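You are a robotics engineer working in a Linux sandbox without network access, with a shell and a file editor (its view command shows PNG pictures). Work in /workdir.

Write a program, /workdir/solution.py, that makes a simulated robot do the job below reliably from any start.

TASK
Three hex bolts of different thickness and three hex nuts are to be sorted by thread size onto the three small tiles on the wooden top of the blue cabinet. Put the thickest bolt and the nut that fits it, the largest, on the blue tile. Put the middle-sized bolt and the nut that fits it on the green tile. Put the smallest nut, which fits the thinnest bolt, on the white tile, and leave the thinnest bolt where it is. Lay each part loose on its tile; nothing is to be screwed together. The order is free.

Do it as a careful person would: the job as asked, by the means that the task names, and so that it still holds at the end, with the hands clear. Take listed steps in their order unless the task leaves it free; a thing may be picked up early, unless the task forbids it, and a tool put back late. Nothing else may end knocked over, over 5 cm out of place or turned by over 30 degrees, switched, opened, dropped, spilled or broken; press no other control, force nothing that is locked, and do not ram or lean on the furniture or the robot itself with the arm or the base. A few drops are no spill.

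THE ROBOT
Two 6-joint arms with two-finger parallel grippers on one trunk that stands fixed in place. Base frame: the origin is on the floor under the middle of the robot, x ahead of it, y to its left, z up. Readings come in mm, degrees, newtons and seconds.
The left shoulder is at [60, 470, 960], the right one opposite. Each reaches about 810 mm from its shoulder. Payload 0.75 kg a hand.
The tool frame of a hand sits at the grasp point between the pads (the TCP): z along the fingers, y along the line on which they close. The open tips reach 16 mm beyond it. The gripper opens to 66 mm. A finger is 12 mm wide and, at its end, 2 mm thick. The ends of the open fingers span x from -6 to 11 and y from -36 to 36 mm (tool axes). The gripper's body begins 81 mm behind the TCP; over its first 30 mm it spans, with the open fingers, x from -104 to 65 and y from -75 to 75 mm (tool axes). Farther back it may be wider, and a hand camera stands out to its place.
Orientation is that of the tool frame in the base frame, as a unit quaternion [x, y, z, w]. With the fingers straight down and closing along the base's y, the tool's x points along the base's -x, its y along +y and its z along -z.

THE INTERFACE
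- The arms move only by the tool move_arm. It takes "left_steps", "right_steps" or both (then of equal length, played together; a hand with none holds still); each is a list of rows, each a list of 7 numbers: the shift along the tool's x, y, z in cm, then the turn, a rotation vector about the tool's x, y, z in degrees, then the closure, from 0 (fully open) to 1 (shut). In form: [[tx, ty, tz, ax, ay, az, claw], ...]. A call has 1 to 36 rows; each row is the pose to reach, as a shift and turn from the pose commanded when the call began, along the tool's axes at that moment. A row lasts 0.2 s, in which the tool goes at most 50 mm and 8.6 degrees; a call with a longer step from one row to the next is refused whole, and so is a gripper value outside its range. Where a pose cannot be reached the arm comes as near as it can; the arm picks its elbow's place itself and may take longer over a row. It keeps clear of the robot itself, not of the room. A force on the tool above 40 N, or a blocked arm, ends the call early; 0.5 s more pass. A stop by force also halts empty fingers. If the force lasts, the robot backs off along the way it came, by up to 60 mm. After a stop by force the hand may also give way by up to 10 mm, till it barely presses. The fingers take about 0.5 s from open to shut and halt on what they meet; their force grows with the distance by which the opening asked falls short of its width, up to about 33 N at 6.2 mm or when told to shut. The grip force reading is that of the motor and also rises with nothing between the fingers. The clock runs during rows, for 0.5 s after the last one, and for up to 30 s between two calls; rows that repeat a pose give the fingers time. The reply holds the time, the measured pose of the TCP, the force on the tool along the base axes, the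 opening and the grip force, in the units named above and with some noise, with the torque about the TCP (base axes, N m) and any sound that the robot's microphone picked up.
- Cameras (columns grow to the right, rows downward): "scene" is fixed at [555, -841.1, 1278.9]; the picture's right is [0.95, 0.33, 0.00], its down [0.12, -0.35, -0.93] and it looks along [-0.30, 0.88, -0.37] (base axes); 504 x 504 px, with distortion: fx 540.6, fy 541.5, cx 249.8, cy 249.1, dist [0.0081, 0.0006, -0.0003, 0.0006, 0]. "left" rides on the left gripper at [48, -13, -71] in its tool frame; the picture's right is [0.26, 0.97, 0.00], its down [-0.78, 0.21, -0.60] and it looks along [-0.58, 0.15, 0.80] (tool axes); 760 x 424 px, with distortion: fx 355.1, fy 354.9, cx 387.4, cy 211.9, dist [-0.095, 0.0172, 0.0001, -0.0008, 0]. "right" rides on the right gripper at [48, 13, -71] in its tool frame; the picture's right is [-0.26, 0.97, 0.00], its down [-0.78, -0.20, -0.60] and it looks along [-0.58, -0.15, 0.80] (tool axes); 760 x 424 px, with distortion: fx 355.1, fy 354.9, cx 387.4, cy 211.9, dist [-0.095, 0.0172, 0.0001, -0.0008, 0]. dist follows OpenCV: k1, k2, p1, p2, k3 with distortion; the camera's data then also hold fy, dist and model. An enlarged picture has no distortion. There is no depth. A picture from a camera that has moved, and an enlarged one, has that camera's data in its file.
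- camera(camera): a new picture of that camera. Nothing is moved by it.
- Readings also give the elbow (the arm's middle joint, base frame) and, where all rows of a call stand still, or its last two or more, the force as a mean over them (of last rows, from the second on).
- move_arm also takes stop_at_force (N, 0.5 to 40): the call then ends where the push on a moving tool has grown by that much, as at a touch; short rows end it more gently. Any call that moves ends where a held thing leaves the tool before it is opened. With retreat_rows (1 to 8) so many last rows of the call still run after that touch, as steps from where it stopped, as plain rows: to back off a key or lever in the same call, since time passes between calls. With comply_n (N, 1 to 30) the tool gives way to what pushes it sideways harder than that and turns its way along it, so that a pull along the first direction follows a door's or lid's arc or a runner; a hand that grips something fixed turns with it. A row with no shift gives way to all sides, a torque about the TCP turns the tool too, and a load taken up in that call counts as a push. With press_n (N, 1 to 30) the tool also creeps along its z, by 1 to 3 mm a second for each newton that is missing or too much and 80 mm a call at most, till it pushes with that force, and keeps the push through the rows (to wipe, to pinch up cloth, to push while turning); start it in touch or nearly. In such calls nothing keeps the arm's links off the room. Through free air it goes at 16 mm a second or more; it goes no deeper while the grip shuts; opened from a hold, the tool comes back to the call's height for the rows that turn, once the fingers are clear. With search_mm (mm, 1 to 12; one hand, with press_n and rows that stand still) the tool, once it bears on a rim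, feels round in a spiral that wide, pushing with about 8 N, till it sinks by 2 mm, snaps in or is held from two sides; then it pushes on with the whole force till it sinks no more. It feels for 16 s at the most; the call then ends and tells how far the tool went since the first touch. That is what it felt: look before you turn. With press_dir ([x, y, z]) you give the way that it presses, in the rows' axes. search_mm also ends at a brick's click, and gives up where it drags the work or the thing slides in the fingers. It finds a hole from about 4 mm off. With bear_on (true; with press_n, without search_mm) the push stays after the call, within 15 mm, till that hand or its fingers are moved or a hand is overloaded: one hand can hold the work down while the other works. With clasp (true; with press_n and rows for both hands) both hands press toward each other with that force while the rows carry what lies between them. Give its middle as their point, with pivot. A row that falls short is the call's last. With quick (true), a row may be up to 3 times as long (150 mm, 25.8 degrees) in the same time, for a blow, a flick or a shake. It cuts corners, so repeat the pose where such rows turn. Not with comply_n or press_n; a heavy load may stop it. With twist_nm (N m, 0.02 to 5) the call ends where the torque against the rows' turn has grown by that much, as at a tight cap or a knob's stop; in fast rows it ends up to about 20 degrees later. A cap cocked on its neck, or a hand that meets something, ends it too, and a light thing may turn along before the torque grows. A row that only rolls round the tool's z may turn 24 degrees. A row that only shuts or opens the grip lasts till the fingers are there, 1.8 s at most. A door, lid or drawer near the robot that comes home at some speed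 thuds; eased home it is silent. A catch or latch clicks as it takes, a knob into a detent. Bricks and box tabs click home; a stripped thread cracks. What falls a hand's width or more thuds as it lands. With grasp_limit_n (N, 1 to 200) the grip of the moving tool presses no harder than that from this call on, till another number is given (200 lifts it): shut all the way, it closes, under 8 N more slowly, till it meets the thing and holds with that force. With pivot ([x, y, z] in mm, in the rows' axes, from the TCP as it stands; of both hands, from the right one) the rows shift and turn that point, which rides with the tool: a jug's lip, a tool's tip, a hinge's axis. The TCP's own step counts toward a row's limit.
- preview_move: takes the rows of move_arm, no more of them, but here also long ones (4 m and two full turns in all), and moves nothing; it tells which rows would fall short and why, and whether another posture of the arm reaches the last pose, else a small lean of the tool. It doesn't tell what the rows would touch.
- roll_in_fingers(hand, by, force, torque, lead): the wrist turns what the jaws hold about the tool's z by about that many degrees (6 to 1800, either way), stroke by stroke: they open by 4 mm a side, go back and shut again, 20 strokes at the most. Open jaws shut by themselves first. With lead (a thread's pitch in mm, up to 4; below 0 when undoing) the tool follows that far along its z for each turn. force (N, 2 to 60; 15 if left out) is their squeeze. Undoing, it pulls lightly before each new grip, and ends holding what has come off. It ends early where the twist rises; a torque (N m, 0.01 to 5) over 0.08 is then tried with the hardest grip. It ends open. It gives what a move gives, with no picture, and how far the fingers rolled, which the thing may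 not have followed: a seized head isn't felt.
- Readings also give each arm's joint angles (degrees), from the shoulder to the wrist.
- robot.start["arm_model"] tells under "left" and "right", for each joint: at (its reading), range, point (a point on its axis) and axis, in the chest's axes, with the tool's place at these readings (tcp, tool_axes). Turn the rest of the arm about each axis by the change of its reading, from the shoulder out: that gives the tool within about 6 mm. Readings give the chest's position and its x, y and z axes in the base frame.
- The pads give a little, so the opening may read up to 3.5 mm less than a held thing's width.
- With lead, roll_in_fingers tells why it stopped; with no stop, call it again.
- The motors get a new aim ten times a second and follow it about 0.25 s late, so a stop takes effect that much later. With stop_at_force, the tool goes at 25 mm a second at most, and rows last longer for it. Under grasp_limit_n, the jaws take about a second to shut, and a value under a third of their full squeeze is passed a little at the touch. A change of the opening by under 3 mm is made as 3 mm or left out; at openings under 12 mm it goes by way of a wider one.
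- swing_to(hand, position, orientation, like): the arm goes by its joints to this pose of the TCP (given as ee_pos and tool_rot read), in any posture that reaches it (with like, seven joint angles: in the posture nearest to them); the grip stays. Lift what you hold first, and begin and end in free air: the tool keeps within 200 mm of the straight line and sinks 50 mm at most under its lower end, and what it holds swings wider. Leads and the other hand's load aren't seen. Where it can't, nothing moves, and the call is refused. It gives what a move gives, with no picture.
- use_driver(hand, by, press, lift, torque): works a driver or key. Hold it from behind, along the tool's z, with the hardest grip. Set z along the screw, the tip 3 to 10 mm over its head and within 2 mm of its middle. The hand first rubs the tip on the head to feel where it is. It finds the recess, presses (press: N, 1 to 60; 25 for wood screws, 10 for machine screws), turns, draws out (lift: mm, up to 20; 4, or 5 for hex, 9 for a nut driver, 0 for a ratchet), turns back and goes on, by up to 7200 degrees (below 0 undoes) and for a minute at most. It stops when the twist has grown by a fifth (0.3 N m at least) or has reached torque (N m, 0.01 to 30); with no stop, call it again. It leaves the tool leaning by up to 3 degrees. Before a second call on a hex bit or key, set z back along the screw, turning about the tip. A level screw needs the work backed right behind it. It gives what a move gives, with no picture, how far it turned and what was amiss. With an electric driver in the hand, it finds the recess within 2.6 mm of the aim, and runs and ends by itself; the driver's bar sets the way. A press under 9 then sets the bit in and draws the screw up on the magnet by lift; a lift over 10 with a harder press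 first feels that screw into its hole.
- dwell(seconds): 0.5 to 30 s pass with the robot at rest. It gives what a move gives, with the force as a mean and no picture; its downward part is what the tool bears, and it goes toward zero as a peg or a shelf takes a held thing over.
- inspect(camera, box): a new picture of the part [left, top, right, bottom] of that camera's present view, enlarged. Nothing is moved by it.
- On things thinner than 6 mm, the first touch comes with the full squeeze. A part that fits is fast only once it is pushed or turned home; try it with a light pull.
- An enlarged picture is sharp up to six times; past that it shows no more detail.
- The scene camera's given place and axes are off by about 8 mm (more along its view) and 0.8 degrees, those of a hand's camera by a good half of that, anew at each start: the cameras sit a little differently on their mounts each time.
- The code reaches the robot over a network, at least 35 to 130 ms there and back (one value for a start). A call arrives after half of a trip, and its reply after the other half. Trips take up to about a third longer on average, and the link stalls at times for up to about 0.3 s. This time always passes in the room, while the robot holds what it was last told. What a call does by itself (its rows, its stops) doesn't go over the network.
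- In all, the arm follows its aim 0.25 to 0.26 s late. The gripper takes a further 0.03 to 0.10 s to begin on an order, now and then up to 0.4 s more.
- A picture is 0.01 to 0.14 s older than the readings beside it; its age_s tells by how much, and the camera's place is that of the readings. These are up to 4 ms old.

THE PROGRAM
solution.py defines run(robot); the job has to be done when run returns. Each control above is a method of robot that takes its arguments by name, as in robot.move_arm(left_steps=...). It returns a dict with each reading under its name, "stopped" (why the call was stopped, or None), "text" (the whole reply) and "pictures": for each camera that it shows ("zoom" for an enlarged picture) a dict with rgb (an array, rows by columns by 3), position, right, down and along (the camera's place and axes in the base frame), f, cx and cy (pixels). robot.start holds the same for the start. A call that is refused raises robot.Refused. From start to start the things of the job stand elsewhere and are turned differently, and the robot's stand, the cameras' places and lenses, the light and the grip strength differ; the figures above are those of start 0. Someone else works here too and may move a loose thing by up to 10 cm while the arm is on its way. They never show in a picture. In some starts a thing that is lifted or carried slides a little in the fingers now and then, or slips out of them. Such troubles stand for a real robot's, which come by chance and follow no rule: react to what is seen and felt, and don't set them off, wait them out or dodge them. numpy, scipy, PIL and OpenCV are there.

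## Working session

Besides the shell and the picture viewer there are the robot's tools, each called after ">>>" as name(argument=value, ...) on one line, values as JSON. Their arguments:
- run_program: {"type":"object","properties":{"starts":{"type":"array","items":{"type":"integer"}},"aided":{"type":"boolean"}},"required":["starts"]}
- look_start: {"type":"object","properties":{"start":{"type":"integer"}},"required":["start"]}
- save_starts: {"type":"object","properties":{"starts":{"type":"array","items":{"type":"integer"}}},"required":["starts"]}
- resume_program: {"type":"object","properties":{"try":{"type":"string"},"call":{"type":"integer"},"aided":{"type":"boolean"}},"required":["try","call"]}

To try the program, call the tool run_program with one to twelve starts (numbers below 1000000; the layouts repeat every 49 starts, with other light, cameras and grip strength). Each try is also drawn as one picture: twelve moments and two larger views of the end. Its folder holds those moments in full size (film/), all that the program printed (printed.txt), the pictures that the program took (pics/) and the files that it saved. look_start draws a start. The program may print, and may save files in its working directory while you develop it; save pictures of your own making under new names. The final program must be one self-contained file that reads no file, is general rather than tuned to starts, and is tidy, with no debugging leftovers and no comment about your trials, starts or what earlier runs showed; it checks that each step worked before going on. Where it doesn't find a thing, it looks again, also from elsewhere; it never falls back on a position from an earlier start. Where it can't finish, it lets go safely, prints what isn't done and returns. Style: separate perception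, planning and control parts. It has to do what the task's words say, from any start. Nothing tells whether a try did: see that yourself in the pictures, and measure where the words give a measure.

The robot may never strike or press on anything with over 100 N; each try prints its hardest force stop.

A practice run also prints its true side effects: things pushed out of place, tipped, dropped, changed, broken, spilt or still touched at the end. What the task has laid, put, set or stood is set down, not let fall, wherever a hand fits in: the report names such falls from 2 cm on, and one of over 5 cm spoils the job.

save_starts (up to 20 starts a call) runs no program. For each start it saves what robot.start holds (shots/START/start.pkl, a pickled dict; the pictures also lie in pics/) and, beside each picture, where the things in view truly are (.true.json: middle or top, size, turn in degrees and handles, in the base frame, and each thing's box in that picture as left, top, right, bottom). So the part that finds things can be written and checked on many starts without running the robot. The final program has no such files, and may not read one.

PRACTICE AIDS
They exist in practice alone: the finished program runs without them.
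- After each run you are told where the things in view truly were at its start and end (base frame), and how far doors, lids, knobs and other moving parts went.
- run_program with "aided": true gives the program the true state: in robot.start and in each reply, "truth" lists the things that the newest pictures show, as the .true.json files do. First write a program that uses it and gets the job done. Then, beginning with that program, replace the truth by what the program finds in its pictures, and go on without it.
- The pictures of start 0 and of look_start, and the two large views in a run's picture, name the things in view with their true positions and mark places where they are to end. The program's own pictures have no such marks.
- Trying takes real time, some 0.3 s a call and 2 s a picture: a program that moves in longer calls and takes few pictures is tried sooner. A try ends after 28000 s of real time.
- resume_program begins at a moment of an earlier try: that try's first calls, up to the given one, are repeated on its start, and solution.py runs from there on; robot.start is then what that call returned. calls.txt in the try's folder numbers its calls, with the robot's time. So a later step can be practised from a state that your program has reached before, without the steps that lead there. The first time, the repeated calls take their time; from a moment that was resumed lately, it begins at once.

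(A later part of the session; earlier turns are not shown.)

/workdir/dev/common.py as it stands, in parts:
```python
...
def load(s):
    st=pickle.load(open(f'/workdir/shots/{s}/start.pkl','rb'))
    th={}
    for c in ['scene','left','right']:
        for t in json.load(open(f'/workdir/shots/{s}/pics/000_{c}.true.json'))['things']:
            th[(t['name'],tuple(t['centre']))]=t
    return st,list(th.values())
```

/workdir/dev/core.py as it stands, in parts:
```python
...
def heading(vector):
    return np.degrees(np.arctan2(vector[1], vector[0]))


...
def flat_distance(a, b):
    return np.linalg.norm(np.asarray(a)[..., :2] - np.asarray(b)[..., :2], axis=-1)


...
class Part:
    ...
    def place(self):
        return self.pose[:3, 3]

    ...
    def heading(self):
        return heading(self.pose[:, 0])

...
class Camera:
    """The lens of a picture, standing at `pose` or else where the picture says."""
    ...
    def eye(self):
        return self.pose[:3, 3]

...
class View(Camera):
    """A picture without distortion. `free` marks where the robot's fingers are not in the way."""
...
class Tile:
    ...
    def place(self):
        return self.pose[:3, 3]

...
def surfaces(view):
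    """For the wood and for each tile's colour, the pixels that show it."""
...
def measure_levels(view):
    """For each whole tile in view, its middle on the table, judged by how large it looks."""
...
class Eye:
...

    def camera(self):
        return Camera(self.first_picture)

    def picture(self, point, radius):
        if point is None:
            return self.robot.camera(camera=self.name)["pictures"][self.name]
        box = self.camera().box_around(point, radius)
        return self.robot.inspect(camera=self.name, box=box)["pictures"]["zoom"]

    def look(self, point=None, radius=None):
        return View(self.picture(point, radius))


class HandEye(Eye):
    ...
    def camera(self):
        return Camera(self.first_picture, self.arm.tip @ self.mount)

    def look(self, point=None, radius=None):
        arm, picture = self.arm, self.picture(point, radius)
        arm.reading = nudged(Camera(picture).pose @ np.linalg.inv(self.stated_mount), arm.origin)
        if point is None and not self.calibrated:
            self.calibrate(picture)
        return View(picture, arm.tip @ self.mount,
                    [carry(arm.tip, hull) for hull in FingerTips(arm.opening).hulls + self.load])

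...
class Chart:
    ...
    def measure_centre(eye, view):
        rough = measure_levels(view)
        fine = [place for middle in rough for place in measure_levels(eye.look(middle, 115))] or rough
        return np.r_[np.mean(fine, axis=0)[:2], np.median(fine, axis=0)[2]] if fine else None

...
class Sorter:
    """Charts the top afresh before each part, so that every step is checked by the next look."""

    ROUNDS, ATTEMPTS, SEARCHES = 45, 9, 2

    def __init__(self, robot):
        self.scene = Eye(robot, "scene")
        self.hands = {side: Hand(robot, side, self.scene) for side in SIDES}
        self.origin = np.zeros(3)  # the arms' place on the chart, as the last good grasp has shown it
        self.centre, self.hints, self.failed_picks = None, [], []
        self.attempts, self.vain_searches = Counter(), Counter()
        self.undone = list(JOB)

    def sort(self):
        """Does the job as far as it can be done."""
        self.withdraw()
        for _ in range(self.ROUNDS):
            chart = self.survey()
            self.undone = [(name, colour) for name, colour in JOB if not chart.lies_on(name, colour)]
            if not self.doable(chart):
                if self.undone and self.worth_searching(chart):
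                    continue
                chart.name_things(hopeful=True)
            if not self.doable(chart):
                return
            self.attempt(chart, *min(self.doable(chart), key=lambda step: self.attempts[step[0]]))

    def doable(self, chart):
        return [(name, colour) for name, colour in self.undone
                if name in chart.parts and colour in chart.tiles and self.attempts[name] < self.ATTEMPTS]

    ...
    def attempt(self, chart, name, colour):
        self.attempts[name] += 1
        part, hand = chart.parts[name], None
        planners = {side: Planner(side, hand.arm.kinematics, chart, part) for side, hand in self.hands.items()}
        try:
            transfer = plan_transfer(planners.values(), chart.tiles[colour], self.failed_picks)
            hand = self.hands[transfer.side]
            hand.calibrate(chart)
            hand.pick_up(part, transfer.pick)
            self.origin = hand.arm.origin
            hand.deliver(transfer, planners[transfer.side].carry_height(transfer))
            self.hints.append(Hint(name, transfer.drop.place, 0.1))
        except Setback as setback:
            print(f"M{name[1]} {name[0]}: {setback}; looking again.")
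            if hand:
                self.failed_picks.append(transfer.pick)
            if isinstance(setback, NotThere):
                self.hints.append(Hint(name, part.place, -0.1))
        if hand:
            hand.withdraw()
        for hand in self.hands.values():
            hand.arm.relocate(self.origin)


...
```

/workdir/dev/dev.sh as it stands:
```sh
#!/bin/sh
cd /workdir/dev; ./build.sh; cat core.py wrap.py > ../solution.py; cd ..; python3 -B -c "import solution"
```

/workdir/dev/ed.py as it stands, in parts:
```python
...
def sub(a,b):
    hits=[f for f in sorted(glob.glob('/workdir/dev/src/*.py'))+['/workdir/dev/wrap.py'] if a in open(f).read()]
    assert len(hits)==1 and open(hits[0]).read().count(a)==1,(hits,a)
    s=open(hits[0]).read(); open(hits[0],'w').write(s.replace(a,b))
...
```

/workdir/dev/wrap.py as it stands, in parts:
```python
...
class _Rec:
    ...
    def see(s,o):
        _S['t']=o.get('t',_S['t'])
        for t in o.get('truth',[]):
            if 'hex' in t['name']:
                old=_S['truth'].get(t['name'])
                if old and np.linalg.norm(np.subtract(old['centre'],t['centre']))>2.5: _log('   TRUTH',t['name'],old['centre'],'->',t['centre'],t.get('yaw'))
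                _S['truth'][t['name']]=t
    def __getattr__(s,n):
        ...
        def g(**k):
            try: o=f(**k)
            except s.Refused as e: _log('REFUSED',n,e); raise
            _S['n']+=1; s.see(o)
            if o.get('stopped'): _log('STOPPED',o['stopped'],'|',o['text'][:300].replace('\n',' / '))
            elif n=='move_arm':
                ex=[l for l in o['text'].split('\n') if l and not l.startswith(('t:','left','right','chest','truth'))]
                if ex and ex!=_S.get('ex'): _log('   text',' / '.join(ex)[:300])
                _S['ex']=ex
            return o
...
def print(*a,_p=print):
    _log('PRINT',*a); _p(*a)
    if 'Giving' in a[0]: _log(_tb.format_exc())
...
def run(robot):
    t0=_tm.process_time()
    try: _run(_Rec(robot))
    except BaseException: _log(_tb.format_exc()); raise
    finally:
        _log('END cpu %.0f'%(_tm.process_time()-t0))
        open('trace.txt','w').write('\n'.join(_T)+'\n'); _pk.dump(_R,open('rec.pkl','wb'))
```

```bash
cd /workdir; grep -v " mv " runs/014_start686/trace.txt | cut -c1-220 | head -90
```

```text
  0    0.0 fingers 0.99 [ 6.3 -1.1 -0.5]
  0    0.0 fingers 0.78 [-0.9  1.8  2.7]
 13   12.8 full 0 level 1026 {'blue': array([ 458.0, -178.0]), 'green': array([ 499.0, -399.0]), 'white': array([ 527.0, -293.0])}
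 14   12.8   zoom 1 [ 337.0 -420.0 1030.0] [[('n6', 0.92), ('n6*', 0.44)]]
 15   12.8   zoom 2 [ 358.0 -335.0 1030.0] [[('b6', 0.67), ('b8', 0.25)], [('n6', 0.38), ('n6*', 0.28)]]
 16   12.8   zoom 3 [ 420.0 -268.0 1030.0] [[('n8', 0.86), ('n10', 0.31)]]
 17   12.8   zoom 4 [ 362.0 -151.0 1030.0] [[('b8', 0.46), ('b6', 0.31)]]
 18   12.8   zoom 5 [ 503.0 -296.0 1038.0] []
 19   12.8   zoom 6 [ 385.0 -309.0 1030.0] [[('n6', 0.35), ('n6*', 0.24)]]
 20   12.8   zoom 7 [ 506.0 -429.0 1030.0] []
 21   12.8   zoom 8 [ 301.0 -121.0 1030.0] []
 22   12.8   zoom 9 [ 383.0  103.0 1030.0] []
 23   12.8   zoom 10 [ 639.0 -208.0 1030.0] []
 24   12.8   zoom 11 [ 303.0   11.0 1030.0] []
 25   12.8   zoom 12 [ 593.0 -455.0 1030.0] []
 26   12.8   zoom 13 [ 312.0 -448.0 1030.0] []
 27   12.8   zoom 14 [ 480.0 -332.0 1038.0] []
 28   12.8   zoom 15 [ 480.0 -196.0 1030.0] []
 29   12.8   zoom 16 [ 300.0 -202.0 1030.0] []
 30   12.8   zoom 17 [ 532.0 -328.0 1038.0] [[('b6', 0.36), ('n6*', 0.28)]]
 31   12.8   zoom 18 [ 446.0 -170.0 1038.0] []
 32   12.8   zoom 19 [ 442.0 -228.0 1038.0] []
 33   12.8   zoom 20 [ 499.0 -146.0 1038.0] []
 34   12.8   zoom 21 [ 495.0 -385.0 1038.0] []
 35   12.8   zoom 22 [ 456.0 -429.0 1038.0] []
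 36   12.8   zoom 23 [ 551.0 -398.0 1038.0] []
 37   12.8   zoom 24 [ 579.0 -300.0 1038.0] []
 39   65.2 full 25 level 1026 {'blue': array([ 458.0, -178.0]), 'green': array([ 499.0, -399.0]), 'white': array([ 527.0, -293.0])}
 40   65.2   zoom 26 [ 275.0  114.0 1030.0] [[('n8*', 0.55), ('b8', 0.28)], [('n6', 0.48), ('b10', 0.2)]]
 41   65.2   zoom 27 [ 262.0  -16.0 1030.0] [[('n6', 0.47), ('n6*', 0.33)]]
 43   76.7 full 28 level 1026 {'blue': array([ 458.0, -178.0]), 'green': array([ 499.0, -399.0]), 'white': array([ 527.0, -293.0])}
 44   76.7   zoom 29 [ 391.0  -37.0 1030.0] []
 45   76.7   zoom 30 [ 290.0  140.0 1030.0] [[('n10*', 0.5), ('n8*', 0.44)], [('b10', 0.38), ('b8', 0.22)]]
 46   76.7   zoom 31 [ 326.0   60.0 1030.0] [[('n6', 0.49), ('n8', 0.34)]]
 47   76.7   zoom 32 [ 249.0  189.0 1030.0] [[('n8*', 0.56), ('n10*', 0.47)], [('n6', 0.56), ('n8', 0.38)]]
 49   93.5 full 33 level 1026 {'blue': array([ 458.0, -178.0]), 'green': array([ 499.0, -399.0]), 'white': array([ 527.0, -293.0])}
 50   93.5   zoom 34 [ 416.0   68.0 1030.0] []
 51   93.5   zoom 35 [ 244.0  145.0 1030.0] []
 53   97.8 full 36 level 1026 {'blue': array([ 458.0, -178.0]), 'green': array([ 499.0, -399.0]), 'white': array([ 527.0, -293.0])}
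 55   99.8 full 37 level 1026 {'blue': array([ 458.0, -178.0]), 'green': array([ 499.0, -399.0]), 'white': array([ 527.0, -293.0])}
 56   99.8   zoom 38 [ 246.0  205.0 1030.0] []
 57   99.8   zoom 39 [ 327.0  431.0 1030.0] []
 59  105.2 full 40 level 1026 {'blue': array([ 458.0, -178.0]), 'green': array([ 499.0, -399.0]), 'white': array([ 527.0, -293.0])}
 60  105.2   zoom 41 [ 312.0  456.0 1030.0] []
 65  117.1 fingers 0.86 [-0.9  1.7  2.7]
 65  117.1 full 42 level 1026 {'blue': array([ 458.0, -178.0]), 'green': array([ 499.0, -399.0]), 'white': array([ 527.0, -293.0])}
 66  117.1   zoom 43 [ 273.0  -59.0 1030.0] [[('b6', 0.58), ('b8', 0.27)]]
 67  117.1   zoom 44 [ 271.0 -187.0 1030.0] [[('n6', 0.5), ('b6', 0.39)], [('b10', 0.55), ('n6*', 0.47)]]
 68  117.1   zoom 45 [ 283.0   79.0 1030.0] []
 69  117.1   zoom 46 [ 366.0 -264.0 1030.0] [[('n6', 0.81), ('b6', 0.36)]]
 70  117.1   zoom 47 [ 322.0 -264.0 1030.0] []
 73  145.6 CHART b6:0.67[ 359 -332 1026] b8:0.46[ 361 -150 1026] b10:0.55[ 344 -165 1026] n6:0.92[ 336 -420 1026] n8:0.86[ 419 -268 1026] n10*:0.47[ 287  143 1026] missing []
 73  145.6 INJECT part 60
 73  145.6 PLAN b10 right | pick [ 369.0 -110.0 1026.0] facing 96 lean 20 roll 0 open 30 cost 3.5 | drop [ 446.0 -196.0 1034.0] facing 65 lean 20 roll 0 open 24 cost 0.9 blue total 4.9
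 75  149.2 fingers 0.96 [-0.9  1.8  2.8]
 77  153.5 sight 48 b10 -> b10 0.28 d [ 27.6 -14.1  14.1] yaw -32 tilt [-1.1  1.0]
 77  153.5 PRINT M10 bolt: the hand's camera does not see it there; looking again.
 81  162.8 full 49 level 1026 {'blue': array([ 458.0, -178.0]), 'green': array([ 499.0, -399.0]), 'white': array([ 527.0, -293.0])}
 82  162.8   zoom 50 [ 337.0 -420.0 1030.0] [[('n6', 0.93), ('n6*', 0.45)]]
 83  162.8   zoom 51 [ 358.0 -335.0 1030.0] [[('b6', 0.66), ('b8', 0.23)], [('n6', 0.37), ('n6*', 0.29)]]
 84  162.8   zoom 52 [ 420.0 -268.0 1030.0] [[('n8', 0.86), ('n10', 0.31)]]
 85  162.8   zoom 53 [ 362.0 -151.0 1030.0] [[('b8', 0.45), ('b6', 0.33)]]
 86  162.8   zoom 54 [ 503.0 -296.0 1038.0] []
 87  162.8   zoom 55 [ 385.0 -309.0 1030.0] []
 88  162.8   zoom 56 [ 301.0 -124.0 1030.0] []
 89  162.8   zoom 57 [ 507.0 -429.0 1030.0] []
 90  162.8   zoom 58 [ 639.0 -208.0 1030.0] []
 91  162.8   zoom 59 [ 382.0  103.0 1030.0] []
 92  162.8   zoom 60 [ 303.0   11.0 1030.0] []
 93  162.8   zoom 61 [ 593.0 -455.0 1030.0] []
 94  162.8   zoom 62 [ 312.0 -448.0 1030.0] []
 95  162.8   zoom 63 [ 480.0 -332.0 1038.0] [[('b6', 0.36), ('b10', 0.29)]]
 96  162.8   zoom 64 [ 480.0 -196.0 1030.0] []
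 97  162.8   zoom 65 [ 301.0 -215.0 1030.0] []
 98  162.8   zoom 66 [ 532.0 -328.0 1038.0] [[('b6', 0.36), ('n6*', 0.29)]]
 99  162.8   zoom 67 [ 446.0 -170.0 1038.0] []
100  162.8   zoom 68 [ 442.0 -228.0 1038.0] []
101  162.8   zoom 69 [ 499.0 -146.0 1038.0] []
102  162.8   zoom 70 [ 495.0 -385.0 1038.0] []
103  162.8   zoom 71 [ 456.0 -429.0 1038.0] []
104  162.8   zoom 72 [ 551.0 -398.0 1038.0] []
105  162.8   zoom 73 [ 579.0 -300.0 1038.0] []
107  217.4 full 74 level 1026 {'blue': array([ 458.0, -178.0]), 'green': array([ 499.0, -399.0]), 'white': array([ 527.0, -293.0])}
108  217.4   zoom 75 [ 274.0  114.0 1030.0] [[('n8*', 0.55), ('n10*', 0.49)]]
109  217.4   zoom 76 [ 262.0  -14.0 1030.0] [[('n6', 0.47), ('n6*', 0.33)]]
111  229.8 full 77 level 1026 {'blue': array([ 458.0, -178.0]), 'green': array([ 499.0, -399.0]), 'white': array([ 527.0, -293.0])}
112  229.8   zoom 78 [ 408.0  -48.0 1030.0] []
113  229.8   zoom 79 [ 301.0  133.0 1030.0] [[('n6*', 0.49), ('n8*', 0.23)], [('b6', 0.43), ('n10*', 0.05)]]
114  229.8   zoom 80 [ 486.0  152.0 1030.0] []
115  229.8   zoom 81 [ 258.0  147.0 1030.0] [[('n8*', 0.59), ('n6*', 0.57)]]
```

View /workdir/runs/014_start686/film.png

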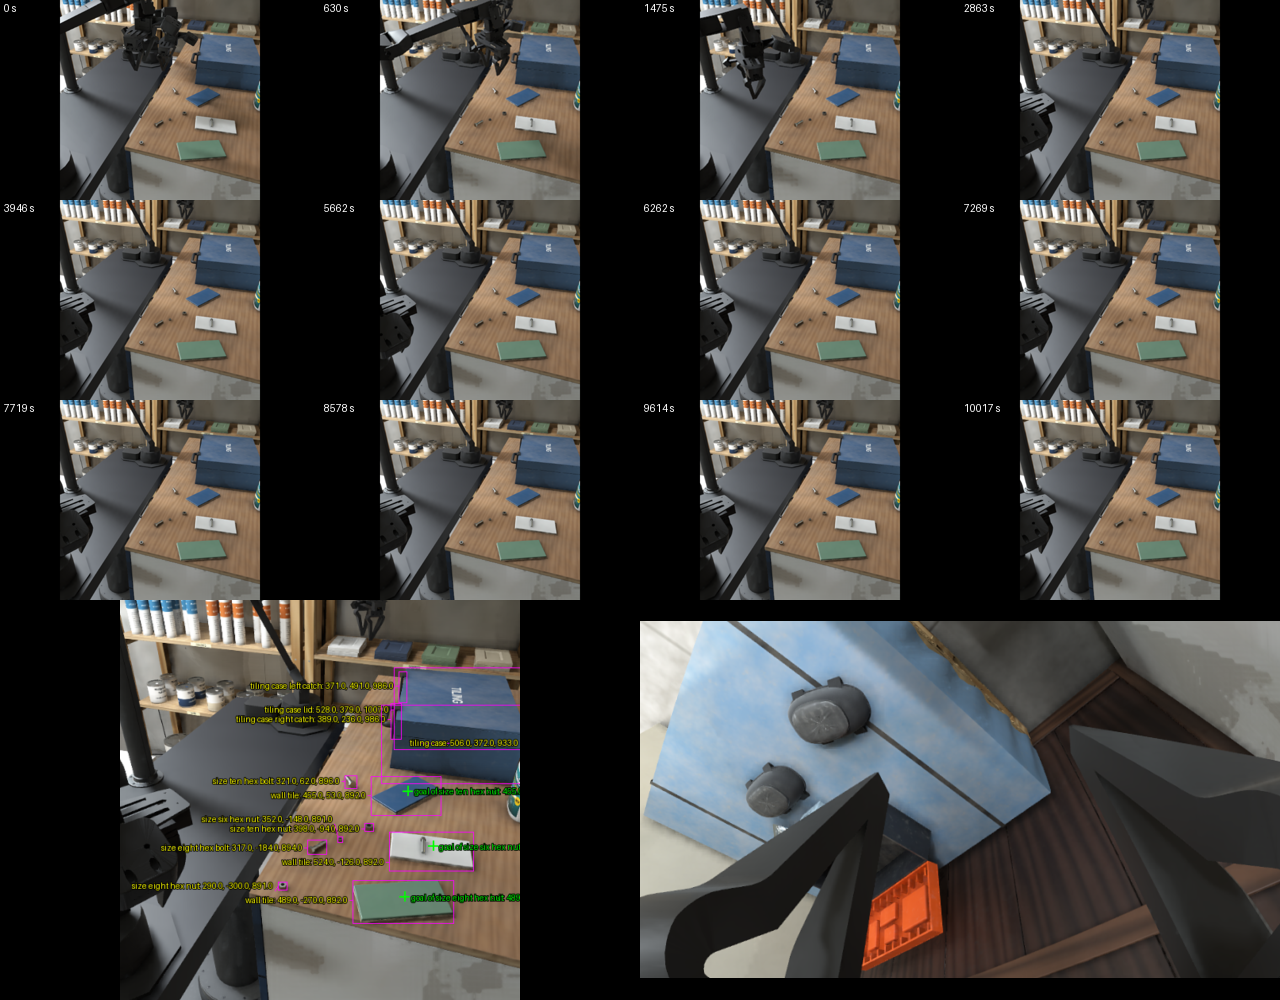

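```bash
cd /workdir; head -16 runs/014_start686/calls.txt | cut -c1-200; ls runs/014_start686/pics | head -30; ls runs/014_start686/pics | wc -l; cat dev/common.py | head -60; ls shots | wc -l; ls shots
```

```text
1 2.1 s move_arm
2 5.3 s move_arm
3 6.2 s swing_to
4 7.8 s move_arm
5 12.0 s move_arm
6 12.8 s swing_to
7 12.9 s camera
8 13.2 s inspect
9 13.4 s inspect
10 13.6 s inspect
11 13.7 s inspect
12 13.9 s inspect
13 14.1 s inspect
14 15.9 s inspect
15 19.1 s inspect
16 23.8 s inspect
000_left.json
000_left.png
000_right.json
000_right.png
000_scene.json
000_scene.png
009_scene.json
009_scene.png
010_zoom.json
010_zoom.png
011_zoom.json
011_zoom.png
012_zoom.json
012_zoom.png
013_zoom.json
013_zoom.png
014_zoom.json
014_zoom.png
015_zoom.json
015_zoom.png
016_zoom.json
016_zoom.png
017_zoom.json
017_zoom.png
019_zoom.json
019_zoom.png
020_zoom.json
020_zoom.png
022_zoom.json
022_zoom.png
5652
import pickle, json, numpy as np, glob
def load(s):
    st=pickle.load(open(f'/workdir/shots/{s}/start.pkl','rb'))
    th={}
    for c in ['scene','left','right']:
        for t in json.load(open(f'/workdir/shots/{s}/pics/000_{c}.true.json'))['things']:
            th[(t['name'],tuple(t['centre']))]=t
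    return st,list(th.values())
20
0
1
10
11
12
13
14
15
16
17
18
19
2
3
4
5
6
7
8
9
```

```bash
cd /workdir/dev; cat > lv1.py <<'E'
import sys,json,glob,numpy as np,cv2
from core import *
np.set_printoptions(precision=0,suppress=True,linewidth=200)
def pic(p):
    d=json.load(open(p[:-4]+'.json')); d['rgb']=cv2.imread(p)[...,::-1]; return d
r=sys.argv[1]
fs=sorted(glob.glob(f'../runs/{r}/pics/0[01][0-9]_*.png'))[3:10]
ims=[]
for f in fs:
    v=View(pic(f)); print(f,[p for p in measure_levels(v)])
    m=surfaces(v); o=np.zeros_like(v.rgb)
    for k,c in dict(blue=(0,0,255),green=(0,255,0),white=(255,255,255),wood=(150,90,30)).items(): o[m[k]]=c
    ims.append(np.vstack([cv2.resize(v.rgb,(280,280)),cv2.resize(o,(280,280))]))
cv2.imwrite('v/m.png',np.hstack(ims)[...,::-1])
E
cat ../runs/014_start686/pics/009_scene.json; python3 lv1.py 014_start686
```

```text
{"position": [495.0, -788.7, 1437.1], "right": [0.958, 0.2866, 0.0], "down": [0.1613, -0.5392, -0.8266], "along": [-0.2369, 0.7919, -0.5628], "f": 545.1, "cx": 249.8, "cy": 249.1, "fy": 546.0, "dist": [0.0081, 0.0006, -0.0003, 0.0006, 0], "model": "radial", "age_s": 0.027}../runs/014_start686/pics/009_scene.png [array([450.,  90., 862.]), array([ 345.,  409., 1103.]), array([ 484., -269.,  886.]), array([ 475.,  213., 1156.]), array([ 518., -141.,  899.]), array([ 596.,  340., 1119.])]
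../runs/014_start686/pics/010_zoom.png [array([451.,  66., 877.])]
../runs/014_start686/pics/011_zoom.png [array([ 371.,  206., 1158.])]
../runs/014_start686/pics/012_zoom.png [array([ 484., -273.,  890.])]
../runs/014_start686/pics/013_zoom.png [array([ 476.,  186., 1162.])]
../runs/014_start686/pics/014_zoom.png [array([ 519., -136.,  893.])]
../runs/014_start686/pics/015_zoom.png [array([ 584.,  192., 1159.])]
```

View /workdir/dev/v/m.png

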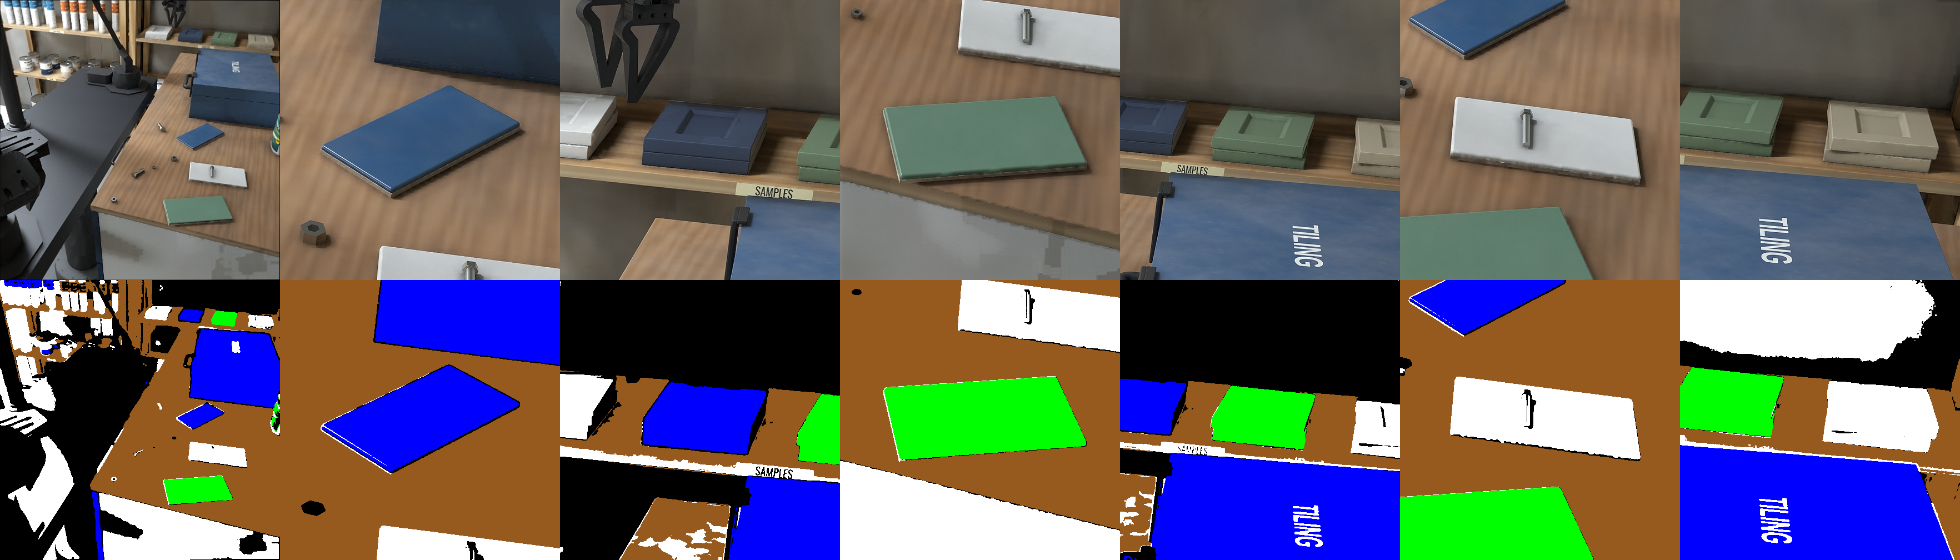

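>>> save_starts(starts=[686,4901,4951,5001,5051,5101,5151,5201,5251,5301,5351,5401,5451,5501,5551,5601,5651,5701,5751,5801])

```text
shots/686: start.pkl, pics/000_scene.true.json, pics/000_right.true.json, pics/000_left.true.json
shots/4901: start.pkl, pics/000_scene.true.json, pics/000_right.true.json, pics/000_left.true.json
shots/4951: start.pkl, pics/000_scene.true.json, pics/000_right.true.json, pics/000_left.true.json
shots/5001: start.pkl, pics/000_scene.true.json, pics/000_right.true.json, pics/000_left.true.json
shots/5051: start.pkl, pics/000_scene.true.json, pics/000_right.true.json, pics/000_left.true.json
shots/5101: start.pkl, pics/000_scene.true.json, pics/000_right.true.json, pics/000_left.true.json
shots/5151: start.pkl, pics/000_scene.true.json, pics/000_right.true.json, pics/000_left.true.json
shots/5201: start.pkl, pics/000_scene.true.json, pics/000_right.true.json, pics/000_left.true.json
shots/5251: start.pkl, pics/000_scene.true.json, pics/000_right.true.json, pics/000_left.true.json
shots/5301: start.pkl, pics/000_scene.true.json, pics/000_right.true.json, pics/000_left.true.json
shots/5351: start.pkl, pics/000_scene.true.json, pics/000_right.true.json, pics/000_left.true.json
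shots/5401: start.pkl, pics/000_scene.true.json, pics/000_right.true.json, pics/000_left.true.json
shots/5451: start.pkl, pics/000_scene.true.json, pics/000_right.true.json, pics/000_left.true.json
shots/5501: start.pkl, pics/000_scene.true.json, pics/000_right.true.json, pics/000_left.true.json
shots/5551: start.pkl, pics/000_scene.true.json, pics/000_right.true.json, pics/000_left.true.json
shots/5601: start.pkl, pics/000_scene.true.json, pics/000_right.true.json, pics/000_left.true.json
shots/5651: start.pkl, pics/000_scene.true.json, pics/000_right.true.json, pics/000_left.true.json
shots/5701: start.pkl, pics/000_scene.true.json, pics/000_right.true.json, pics/000_left.true.json
shots/5751: start.pkl, pics/000_scene.true.json, pics/000_right.true.json, pics/000_left.true.json
shots/5801: start.pkl, pics/000_scene.true.json, pics/000_right.true.json, pics/000_left.true.json
```

```bash
python3 -c "
print([s%49 for s in [686, 4901, 4951, 5001, 5051, 5101, 5151, 5201, 5251, 5301, 5351, 5401, 5451, 5501, 5551, 5601, 5651, 5701, 5751, 5801]])
for b in (200,300,400,500,600): print([49*b+50*i for i in range(20)])"; du -sh /workdir/runs/014_start686; df -h /workdir | tail -1; nproc
```

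```text
[0, 1, 2, 3, 4, 5, 6, 7, 8, 9, 10, 11, 12, 13, 14, 15, 16, 17, 18, 19]
[9800, 9850, 9900, 9950, 10000, 10050, 10100, 10150, 10200, 10250, 10300, 10350, 10400, 10450, 10500, 10550, 10600, 10650, 10700, 10750]
[14700, 14750, 14800, 14850, 14900, 14950, 15000, 15050, 15100, 15150, 15200, 15250, 15300, 15350, 15400, 15450, 15500, 15550, 15600, 15650]
[19600, 19650, 19700, 19750, 19800, 19850, 19900, 19950, 20000, 20050, 20100, 20150, 20200, 20250, 20300, 20350, 20400, 20450, 20500, 20550]
[24500, 24550, 24600, 24650, 24700, 24750, 24800, 24850, 24900, 24950, 25000, 25050, 25100, 25150, 25200, 25250, 25300, 25350, 25400, 25450]
[29400, 29450, 29500, 29550, 29600, 29650, 29700, 29750, 29800, 29850, 29900, 29950, 30000, 30050, 30100, 30150, 30200, 30250, 30300, 30350]
2.0G	/workdir/runs/014_start686
/dev/vda        252G  8.1G   74G  10% /
2
```

>>> save_starts(starts=[9800,9850,9900,9950,10000,10050,10100,10150,10200,10250,10300,10350,10400,10450,10500,10550,10600,10650,10700,10750])

```text
shots/9800: start.pkl, pics/000_scene.true.json, pics/000_right.true.json, pics/000_left.true.json
shots/9850: start.pkl, pics/000_scene.true.json, pics/000_right.true.json, pics/000_left.true.json
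shots/9900: start.pkl, pics/000_scene.true.json, pics/000_right.true.json, pics/000_left.true.json
shots/9950: start.pkl, pics/000_scene.true.json, pics/000_right.true.json, pics/000_left.true.json
shots/10000: start.pkl, pics/000_scene.true.json, pics/000_right.true.json, pics/000_left.true.json
shots/10050: start.pkl, pics/000_scene.true.json, pics/000_right.true.json, pics/000_left.true.json
shots/10100: start.pkl, pics/000_scene.true.json, pics/000_right.true.json, pics/000_left.true.json
shots/10150: start.pkl, pics/000_scene.true.json, pics/000_right.true.json, pics/000_left.true.json
shots/10200: start.pkl, pics/000_scene.true.json, pics/000_right.true.json, pics/000_left.true.json
shots/10250: start.pkl, pics/000_scene.true.json, pics/000_right.true.json, pics/000_left.true.json
shots/10300: start.pkl, pics/000_scene.true.json, pics/000_right.true.json, pics/000_left.true.json
shots/10350: start.pkl, pics/000_scene.true.json, pics/000_right.true.json, pics/000_left.true.json
shots/10400: start.pkl, pics/000_scene.true.json, pics/000_right.true.json, pics/000_left.true.json
shots/10450: start.pkl, pics/000_scene.true.json, pics/000_right.true.json, pics/000_left.true.json
shots/10500: start.pkl, pics/000_scene.true.json, pics/000_right.true.json, pics/000_left.true.json
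shots/10550: start.pkl, pics/000_scene.true.json, pics/000_right.true.json, pics/000_left.true.json
shots/10600: start.pkl, pics/000_scene.true.json, pics/000_right.true.json, pics/000_left.true.json
shots/10650: start.pkl, pics/000_scene.true.json, pics/000_right.true.json, pics/000_left.true.json
shots/10700: start.pkl, pics/000_scene.true.json, pics/000_right.true.json, pics/000_left.true.json
shots/10750: start.pkl, pics/000_scene.true.json, pics/000_right.true.json, pics/000_left.true.json
```

>>> save_starts(starts=[14700,14750,14800,14850,14900,14950,15000,15050,15100,15150,15200,15250,15300,15350,15400,15450,15500,15550,15600,15650])

```text
shots/14700: start.pkl, pics/000_scene.true.json, pics/000_right.true.json, pics/000_left.true.json
shots/14750: start.pkl, pics/000_scene.true.json, pics/000_right.true.json, pics/000_left.true.json
shots/14800: start.pkl, pics/000_scene.true.json, pics/000_right.true.json, pics/000_left.true.json
shots/14850: start.pkl, pics/000_scene.true.json, pics/000_right.true.json, pics/000_left.true.json
shots/14900: start.pkl, pics/000_scene.true.json, pics/000_right.true.json, pics/000_left.true.json
shots/14950: start.pkl, pics/000_scene.true.json, pics/000_right.true.json, pics/000_left.true.json
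shots/15000: start.pkl, pics/000_scene.true.json, pics/000_right.true.json, pics/000_left.true.json
shots/15050: start.pkl, pics/000_scene.true.json, pics/000_right.true.json, pics/000_left.true.json
shots/15100: start.pkl, pics/000_scene.true.json, pics/000_right.true.json, pics/000_left.true.json
shots/15150: start.pkl, pics/000_scene.true.json, pics/000_right.true.json, pics/000_left.true.json
shots/15200: start.pkl, pics/000_scene.true.json, pics/000_right.true.json, pics/000_left.true.json
shots/15250: start.pkl, pics/000_scene.true.json, pics/000_right.true.json, pics/000_left.true.json
shots/15300: start.pkl, pics/000_scene.true.json, pics/000_right.true.json, pics/000_left.true.json
shots/15350: start.pkl, pics/000_scene.true.json, pics/000_right.true.json, pics/000_left.true.json
shots/15400: start.pkl, pics/000_scene.true.json, pics/000_right.true.json, pics/000_left.true.json
shots/15450: start.pkl, pics/000_scene.true.json, pics/000_right.true.json, pics/000_left.true.json
shots/15500: start.pkl, pics/000_scene.true.json, pics/000_right.true.json, pics/000_left.true.json
shots/15550: start.pkl, pics/000_scene.true.json, pics/000_right.true.json, pics/000_left.true.json
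shots/15600: start.pkl, pics/000_scene.true.json, pics/000_right.true.json, pics/000_left.true.json
shots/15650: start.pkl, pics/000_scene.true.json, pics/000_right.true.json, pics/000_left.true.json
```

>>> save_starts(starts=[19600,19650,19700,19750,19800,19850,19900,19950,20000,20050,20100,20150,20200,20250,20300,20350,20400,20450,20500,20550])

```text
shots/19600: start.pkl, pics/000_scene.true.json, pics/000_right.true.json, pics/000_left.true.json
shots/19650: start.pkl, pics/000_scene.true.json, pics/000_right.true.json, pics/000_left.true.json
shots/19700: start.pkl, pics/000_scene.true.json, pics/000_right.true.json, pics/000_left.true.json
shots/19750: start.pkl, pics/000_scene.true.json, pics/000_right.true.json, pics/000_left.true.json
shots/19800: start.pkl, pics/000_scene.true.json, pics/000_right.true.json, pics/000_left.true.json
shots/19850: start.pkl, pics/000_scene.true.json, pics/000_right.true.json, pics/000_left.true.json
shots/19900: start.pkl, pics/000_scene.true.json, pics/000_right.true.json, pics/000_left.true.json
shots/19950: start.pkl, pics/000_scene.true.json, pics/000_right.true.json, pics/000_left.true.json
shots/20000: start.pkl, pics/000_scene.true.json, pics/000_right.true.json, pics/000_left.true.json
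shots/20050: start.pkl, pics/000_scene.true.json, pics/000_right.true.json, pics/000_left.true.json
shots/20100: start.pkl, pics/000_scene.true.json, pics/000_right.true.json, pics/000_left.true.json
shots/20150: start.pkl, pics/000_scene.true.json, pics/000_right.true.json, pics/000_left.true.json
shots/20200: start.pkl, pics/000_scene.true.json, pics/000_right.true.json, pics/000_left.true.json
shots/20250: start.pkl, pics/000_scene.true.json, pics/000_right.true.json, pics/000_left.true.json
shots/20300: start.pkl, pics/000_scene.true.json, pics/000_right.true.json, pics/000_left.true.json
shots/20350: start.pkl, pics/000_scene.true.json, pics/000_right.true.json, pics/000_left.true.json
shots/20400: start.pkl, pics/000_scene.true.json, pics/000_right.true.json, pics/000_left.true.json
shots/20450: start.pkl, pics/000_scene.true.json, pics/000_right.true.json, pics/000_left.true.json
shots/20500: start.pkl, pics/000_scene.true.json, pics/000_right.true.json, pics/000_left.true.json
shots/20550: start.pkl, pics/000_scene.true.json, pics/000_right.true.json, pics/000_left.true.json
```

>>> save_starts(starts=[24500,24550,24600,24650,24700,24750,24800,24850,24900,24950,25000,25050,25100,25150,25200,25250,25300,25350,25400,25450])

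```text
shots/24500: start.pkl, pics/000_scene.true.json, pics/000_right.true.json, pics/000_left.true.json
shots/24550: start.pkl, pics/000_scene.true.json, pics/000_right.true.json, pics/000_left.true.json
shots/24600: start.pkl, pics/000_scene.true.json, pics/000_right.true.json, pics/000_left.true.json
shots/24650: start.pkl, pics/000_scene.true.json, pics/000_right.true.json, pics/000_left.true.json
shots/24700: start.pkl, pics/000_scene.true.json, pics/000_right.true.json, pics/000_left.true.json
shots/24750: start.pkl, pics/000_scene.true.json, pics/000_right.true.json, pics/000_left.true.json
shots/24800: start.pkl, pics/000_scene.true.json, pics/000_right.true.json, pics/000_left.true.json
shots/24850: start.pkl, pics/000_scene.true.json, pics/000_right.true.json, pics/000_left.true.json
shots/24900: start.pkl, pics/000_scene.true.json, pics/000_right.true.json, pics/000_left.true.json
shots/24950: start.pkl, pics/000_scene.true.json, pics/000_right.true.json, pics/000_left.true.json
shots/25000: start.pkl, pics/000_scene.true.json, pics/000_right.true.json, pics/000_left.true.json
shots/25050: start.pkl, pics/000_scene.true.json, pics/000_right.true.json, pics/000_left.true.json
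shots/25100: start.pkl, pics/000_scene.true.json, pics/000_right.true.json, pics/000_left.true.json
shots/25150: start.pkl, pics/000_scene.true.json, pics/000_right.true.json, pics/000_left.true.json
shots/25200: start.pkl, pics/000_scene.true.json, pics/000_right.true.json, pics/000_left.true.json
shots/25250: start.pkl, pics/000_scene.true.json, pics/000_right.true.json, pics/000_left.true.json
shots/25300: start.pkl, pics/000_scene.true.json, pics/000_right.true.json, pics/000_left.true.json
shots/25350: start.pkl, pics/000_scene.true.json, pics/000_right.true.json, pics/000_left.true.json
shots/25400: start.pkl, pics/000_scene.true.json, pics/000_right.true.json, pics/000_left.true.json
shots/25450: start.pkl, pics/000_scene.true.json, pics/000_right.true.json, pics/000_left.true.json
```

>>> save_starts(starts=[29400,29450,29500,29550,29600,29650,29700,29750,29800,29850,29900,29950,30000,30050,30100,30150,30200,30250,30300,30350])

```text
shots/29400: start.pkl, pics/000_scene.true.json, pics/000_right.true.json, pics/000_left.true.json
shots/29450: start.pkl, pics/000_scene.true.json, pics/000_right.true.json, pics/000_left.true.json
shots/29500: start.pkl, pics/000_scene.true.json, pics/000_right.true.json, pics/000_left.true.json
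shots/29550: start.pkl, pics/000_scene.true.json, pics/000_right.true.json, pics/000_left.true.json
shots/29600: start.pkl, pics/000_scene.true.json, pics/000_right.true.json, pics/000_left.true.json
shots/29650: start.pkl, pics/000_scene.true.json, pics/000_right.true.json, pics/000_left.true.json
shots/29700: start.pkl, pics/000_scene.true.json, pics/000_right.true.json, pics/000_left.true.json
shots/29750: start.pkl, pics/000_scene.true.json, pics/000_right.true.json, pics/000_left.true.json
shots/29800: start.pkl, pics/000_scene.true.json, pics/000_right.true.json, pics/000_left.true.json
shots/29850: start.pkl, pics/000_scene.true.json, pics/000_right.true.json, pics/000_left.true.json
shots/29900: start.pkl, pics/000_scene.true.json, pics/000_right.true.json, pics/000_left.true.json
shots/29950: start.pkl, pics/000_scene.true.json, pics/000_right.true.json, pics/000_left.true.json
shots/30000: start.pkl, pics/000_scene.true.json, pics/000_right.true.json, pics/000_left.true.json
shots/30050: start.pkl, pics/000_scene.true.json, pics/000_right.true.json, pics/000_left.true.json
shots/30100: start.pkl, pics/000_scene.true.json, pics/000_right.true.json, pics/000_left.true.json
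shots/30150: start.pkl, pics/000_scene.true.json, pics/000_right.true.json, pics/000_left.true.json
shots/30200: start.pkl, pics/000_scene.true.json, pics/000_right.true.json, pics/000_left.true.json
shots/30250: start.pkl, pics/000_scene.true.json, pics/000_right.true.json, pics/000_left.true.json
shots/30300: start.pkl, pics/000_scene.true.json, pics/000_right.true.json, pics/000_left.true.json
shots/30350: start.pkl, pics/000_scene.true.json, pics/000_right.true.json, pics/000_left.true.json
```

```bash
cd /workdir; ls shots | wc -l; cd dev; cp -r src src_013; cat > lv2.py <<'E'
import os,sys
from core import *
from common import load
np.set_printoptions(precision=0,suppress=True,linewidth=200)
S=sorted(int(s) for s in os.listdir('../shots'))
P=[]
for s in S:
    st,th=load(s); p=st['pictures']['scene']; v=View(p)
    L=measure_levels(v)
    tz=[t['centre'][2] for t in th if 'wall tile' in t['name']]
    P.append(list(p['position'])+[p['f'],np.degrees(np.arcsin(p['along'][2])),heading(p['along']),st['chest position'][2],tz[0]])
    z=[round(l[2]) for l in L]
    if len(z)<2 or any(abs(a-888)>30 for a in z): print(s,s%49,np.array(p['position']),z)
P=np.array(P); print(P.min(0),P.max(0),P.mean(0),sep='\n')
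E
python3 lv2.py
```

```text
140
3 3 [ 593. -163. 1822.] [881, 911, 925]
4 4 [ 268.  -71. 1892.] [907]
7 7 [ 212.  -18. 1998.] [866, 901, 938]
8 8 [  71. -140. 1917.] [872, 896, 933]
10 10 [  39. -144. 1840.] [859]
19 19 [ 223.   94. 1827.] [899, 931]
686 0 [ 495. -789. 1437.] [861, 1104, 886, 1155, 899, 1127]
4951 2 [ 298. -214. 1837.] [854, 896]
5151 6 [ 668. -727. 1165.] [834, 865, 870]
5201 7 [ 226. -288. 1955.] [844, 873, 899]
5251 8 [ 206.  123. 1803.] [913]
5351 10 [ 717.   34. 2143.] [850, 883, 912]
5401 11 [ 702.  249. 2176.] [885, 914, 940]
5601 15 [ 490.   12. 2238.] [860, 889, 925]
5701 17 [ 100.  -23. 1843.] [916]
5751 18 [ 710.   42. 2136.] [880, 901, 931]
5801 19 [ 552. -198. 1898.] [848, 876, 895]
9800 0 [ 500. -782. 1446.] [866, 883, 1170, 893]
9950 3 [ 593.    4. 1843.] [891, 912, 927]
10000 4 [ 610.   44. 1829.] [854, 874, 891]
10050 5 [ 545. -294. 2145.] [867, 898, 922]
10150 7 [ 253. -188. 1982.] [870, 896, 928]
10200 8 [ 348.  178. 1809.] [896, 935]
10250 9 [ 276. -185. 1837.] [882, 925]
10300 10 [ 542.  -38. 2202.] [865, 885, 920]
10500 14 [ 442.  -64. 1831.] [881, 904, 929]
10600 16 [ 293. -225. 1944.] [864, 896, 919]
10700 18 [ 275.  120. 1864.] [885, 898, 924]
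14750 1 [ 497.   20. 1847.] [857, 880, 902]
14900 4 [ 336.   49. 1898.] [915]
14950 5 [  56.    2. 1797.] []
15000 6 [ 487. -651. 1506.] [846, 1370, 1112, 882, 891]
15050 7 [ 559.  137. 1953.] [873, 895, 922]
15200 10 [ 598.  -27. 2188.] [848, 890, 914]
15500 16 [ 440. -748. 1601.] [856, 1442, 871, 893, 1181]
15600 18 [ 147.   62. 1860.] [915]
15650 19 [ 464. -179. 1774.] [857, 879, 896]
19750 3 [ 625.  -88. 1823.] [846, 871, 889]
19850 5 [  22.  -59. 1788.] [901]
20300 14 [ 549.  180. 2154.] [878, 906, 929]
20350 15 [ 386.  244. 2212.] [872, 899, 929]
20400 16 [ 335. -212. 1941.] [847, 882, 895]
20450 17 [ 564. -298. 2169.] [847, 897, 914]
24500 0 [ 343.  138. 1820.] [885, 906, 921]
24550 1 [ 462.   69. 1853.] [888, 906, 920]
24600 2 [ 726. -569. 1495.] [858, 1104, 881, 880, 1157]
24800 6 [ 545. -623. 1524.] [856, 894, 899]
24850 7 [ 559.  199. 1941.] [873, 895, 919]
24900 8 [ 404.  226. 1800.] [878, 856, 916]
25000 10 [ 464.   15. 1855.] [884, 906, 928]
25150 13 [ 452.  331. 1825.] [851, 868, 900]
25200 14 [ 322.   92. 1829.] [856, 878, 900]
25300 16 [ 314. -128. 1961.] [877, 901, 932]
25350 17 [  48.   -3. 1826.] [907]
25400 18 [ 597.   88. 2173.] [870, 900, 934]
29400 0 [ 575. -858. 1187.] [850, 879, 888]
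29750 7 [ 265. -282. 1959.] [864, 899, 921]
29900 10 [ 715.   70. 2140.] [868, 905, 925]
29950 11 [ 587.   -7. 2218.] [860, 890, 933]
30100 14 [ 360. -109. 1832.] [856, 880, 903]
30200 16 [ 211. -223. 1938.] [871, 908, 930]
30250 17 [  89.  108. 2186.] [865, 925]
[-313. -858. 1165.  446.  -85. -180.  960.  892.]
[ 726.  798. 2238.  673.  -13.  178.  960.  892.]
[ 454.  -65. 1816.  590.  -67.  -18.  960.  892.]
```

```bash
cd /workdir/dev; cat ed.py; cat > lv3.py <<'E'
import os,sys
from core import *
from common import load
np.set_printoptions(precision=0,suppress=True,linewidth=200)
S=sorted(int(s) for s in os.listdir('../shots'))
for s in S:
    st,th=load(s); p=st['pictures']['scene']
    el=np.degrees(np.arcsin(p['along'][2]))
    b=[round(float(st['pictures'][c]['rgb'].mean())) for c in ('scene','left','right')]
    if el>-58 or min(b)<45 or max(b)>135: print(s,s%49,np.array(p['position']),round(el),round(p['f']),b)
E
python3 lv3.py
```

```text
import glob
def sub(a,b):
    hits=[f for f in sorted(glob.glob('/workdir/dev/src/*.py'))+['/workdir/dev/wrap.py'] if a in open(f).read()]
    assert len(hits)==1 and open(hits[0]).read().count(a)==1,(hits,a)
    s=open(hits[0]).read(); open(hits[0],'w').write(s.replace(a,b))
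def between(a,z,b):
    hits=[f for f in sorted(glob.glob('/workdir/dev/src/*.py')) if a in open(f).read()]
    assert len(hits)==1,(hits,a)
    s=open(hits[0]).read(); i=s.index(a); j=s.index(z,i) if z else len(s); open(hits[0],'w').write(s[:i]+b+s[j:])
0 0 [ 555. -841. 1279.] -22 541 [83, 80, 82]
14 14 [ 227. -747. 1312.] -22 673 [78, 90, 93]
16 16 [  15.  798. 1334.] -26 673 [103, 96, 88]
686 0 [ 495. -789. 1437.] -34 545 [92, 94, 91]
5001 3 [ 654.   48. 1824.] -70 580 [164, 73, 72]
5151 6 [ 668. -727. 1165.] -13 581 [82, 89, 74]
5301 9 [ 298. -750. 1454.] -33 673 [84, 82, 71]
5451 12 [ 710.  338. 1674.] -55 517 [98, 75, 77]
9800 0 [ 500. -782. 1446.] -35 547 [94, 91, 89]
10100 6 [ 519.  621. 1607.] -45 628 [107, 91, 87]
10450 13 [ 638. -504. 1548.] -41 584 [83, 92, 94]
14700 0 [-313. -539. 1277.] -19 554 [72, 81, 72]
15000 6 [ 487. -651. 1506.] -39 574 [85, 83, 75]
15300 12 [ 412. -684. 1452.] -35 521 [89, 93, 87]
15350 13 [ 674. -442. 1591.] -46 575 [92, 81, 80]
15500 16 [ 440. -748. 1601.] -34 673 [84, 84, 69]
15550 17 [ 568. -649. 1572.] -46 585 [104, 92, 79]
19800 4 [ 427. -675. 1460.] -34 580 [106, 94, 105]
24600 2 [ 726. -569. 1495.] -40 544 [97, 70, 87]
24800 6 [ 545. -623. 1524.] -40 554 [86, 79, 82]
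24950 9 [ 627. -594. 1549.] -45 557 [85, 63, 79]
29400 0 [ 575. -858. 1187.] -15 537 [88, 92, 97]
29600 4 [ 716.  243. 1747.] -55 609 [91, 83, 92]
29700 6 [ 434.  711. 1518.] -37 673 [99, 78, 76]
29950 11 [ 587.   -7. 2218.] -78 673 [82, 153, 99]
30000 12 [ 192. -737. 1291.] -20 673 [95, 85, 78]
30050 13 [ 261. -708. 1260.] -17 673 [95, 71, 83]
```

```bash
cd /workdir/dev; rm -rf ../runs/014_start686/pics/{[1-9]}* 2>/dev/null; cat > /tmp/e1.py <<'E'
from ed import *
sub('''    def camera(self):
        return Camera(self.first_picture)

''','''    def camera(self):
        return Camera(self.first_picture)

    def within_reach(self, places):
        """Those of the places at which a top could be worked on from above."""
        chest = self.robot.start["chest position"]
        return [place for place in places if -250 < place[2] - chest[2] < 30 and flat_distance(place, chest) < 1100]

''')
sub('''        rough = measure_levels(view)
        fine = [place for middle in rough for place in measure_levels(eye.look(middle, 115))] or rough
''','''        rough = eye.within_reach(measure_levels(view))
        fine = eye.within_reach(place for middle in rough for place in measure_levels(eye.look(middle, 115))) or rough
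''')
sub('''    ROUNDS, ATTEMPTS, SEARCHES = 45, 9, 2
''','''    ROUNDS, ATTEMPTS, SEARCHES, SETBACKS_IN_A_ROW = 45, 9, 2, 12
''')
sub('''        self.attempts, self.vain_searches = Counter(), Counter()
''','''        self.attempts, self.vain_searches, self.setbacks = Counter(), Counter(), 0
''')
sub('''            if not self.doable(chart):
                return
''','''            if not self.doable(chart) or self.setbacks == self.SETBACKS_IN_A_ROW:
                return
''')
sub('''            self.origin = hand.arm.origin
''','''            self.origin, self.setbacks = hand.arm.origin, 0
''')
sub('''            print(f"M{name[1]} {name[0]}: {setback}; looking again.")
''','''            print(f"M{name[1]} {name[0]}: {setback}; looking again.")
            self.setbacks += 1
''')
sub('''            _S['n']+=1; s.see(o)
''','''            _S['n']+=1; s.see(o)
            if _tm.process_time()-_S['t0']>900 and not _S.get('cut'): _S['cut']=1; raise RuntimeError('dev time cap')
''')
sub('''    t0=_tm.process_time()
''','''    t0=_S['t0']=_tm.process_time()
''')
E
PYTHONPATH=. python3 /tmp/e1.py && ./dev.sh; cat > lv4.py <<'E'
import os,sys
from core import *
from common import load
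ims=[]
for s in map(int,sys.argv[1:]):
    st,th=load(s); im=st['pictures']['scene']['rgb'].astype(np.uint8).copy(); cv2.putText(im,str(s),(5,20),0,.7,(255,255,0),2); ims.append(im)
while len(ims)%4: ims.append(ims[0]*0)
cv2.imwrite('v/m.png',np.vstack([np.hstack(ims[i:i+4]) for i in range(0,len(ims),4)])[...,::-1])
E
python3 lv4.py 5151 14700 29400 30000 30050 29700 15500 24600
```

```text
(no output)
```

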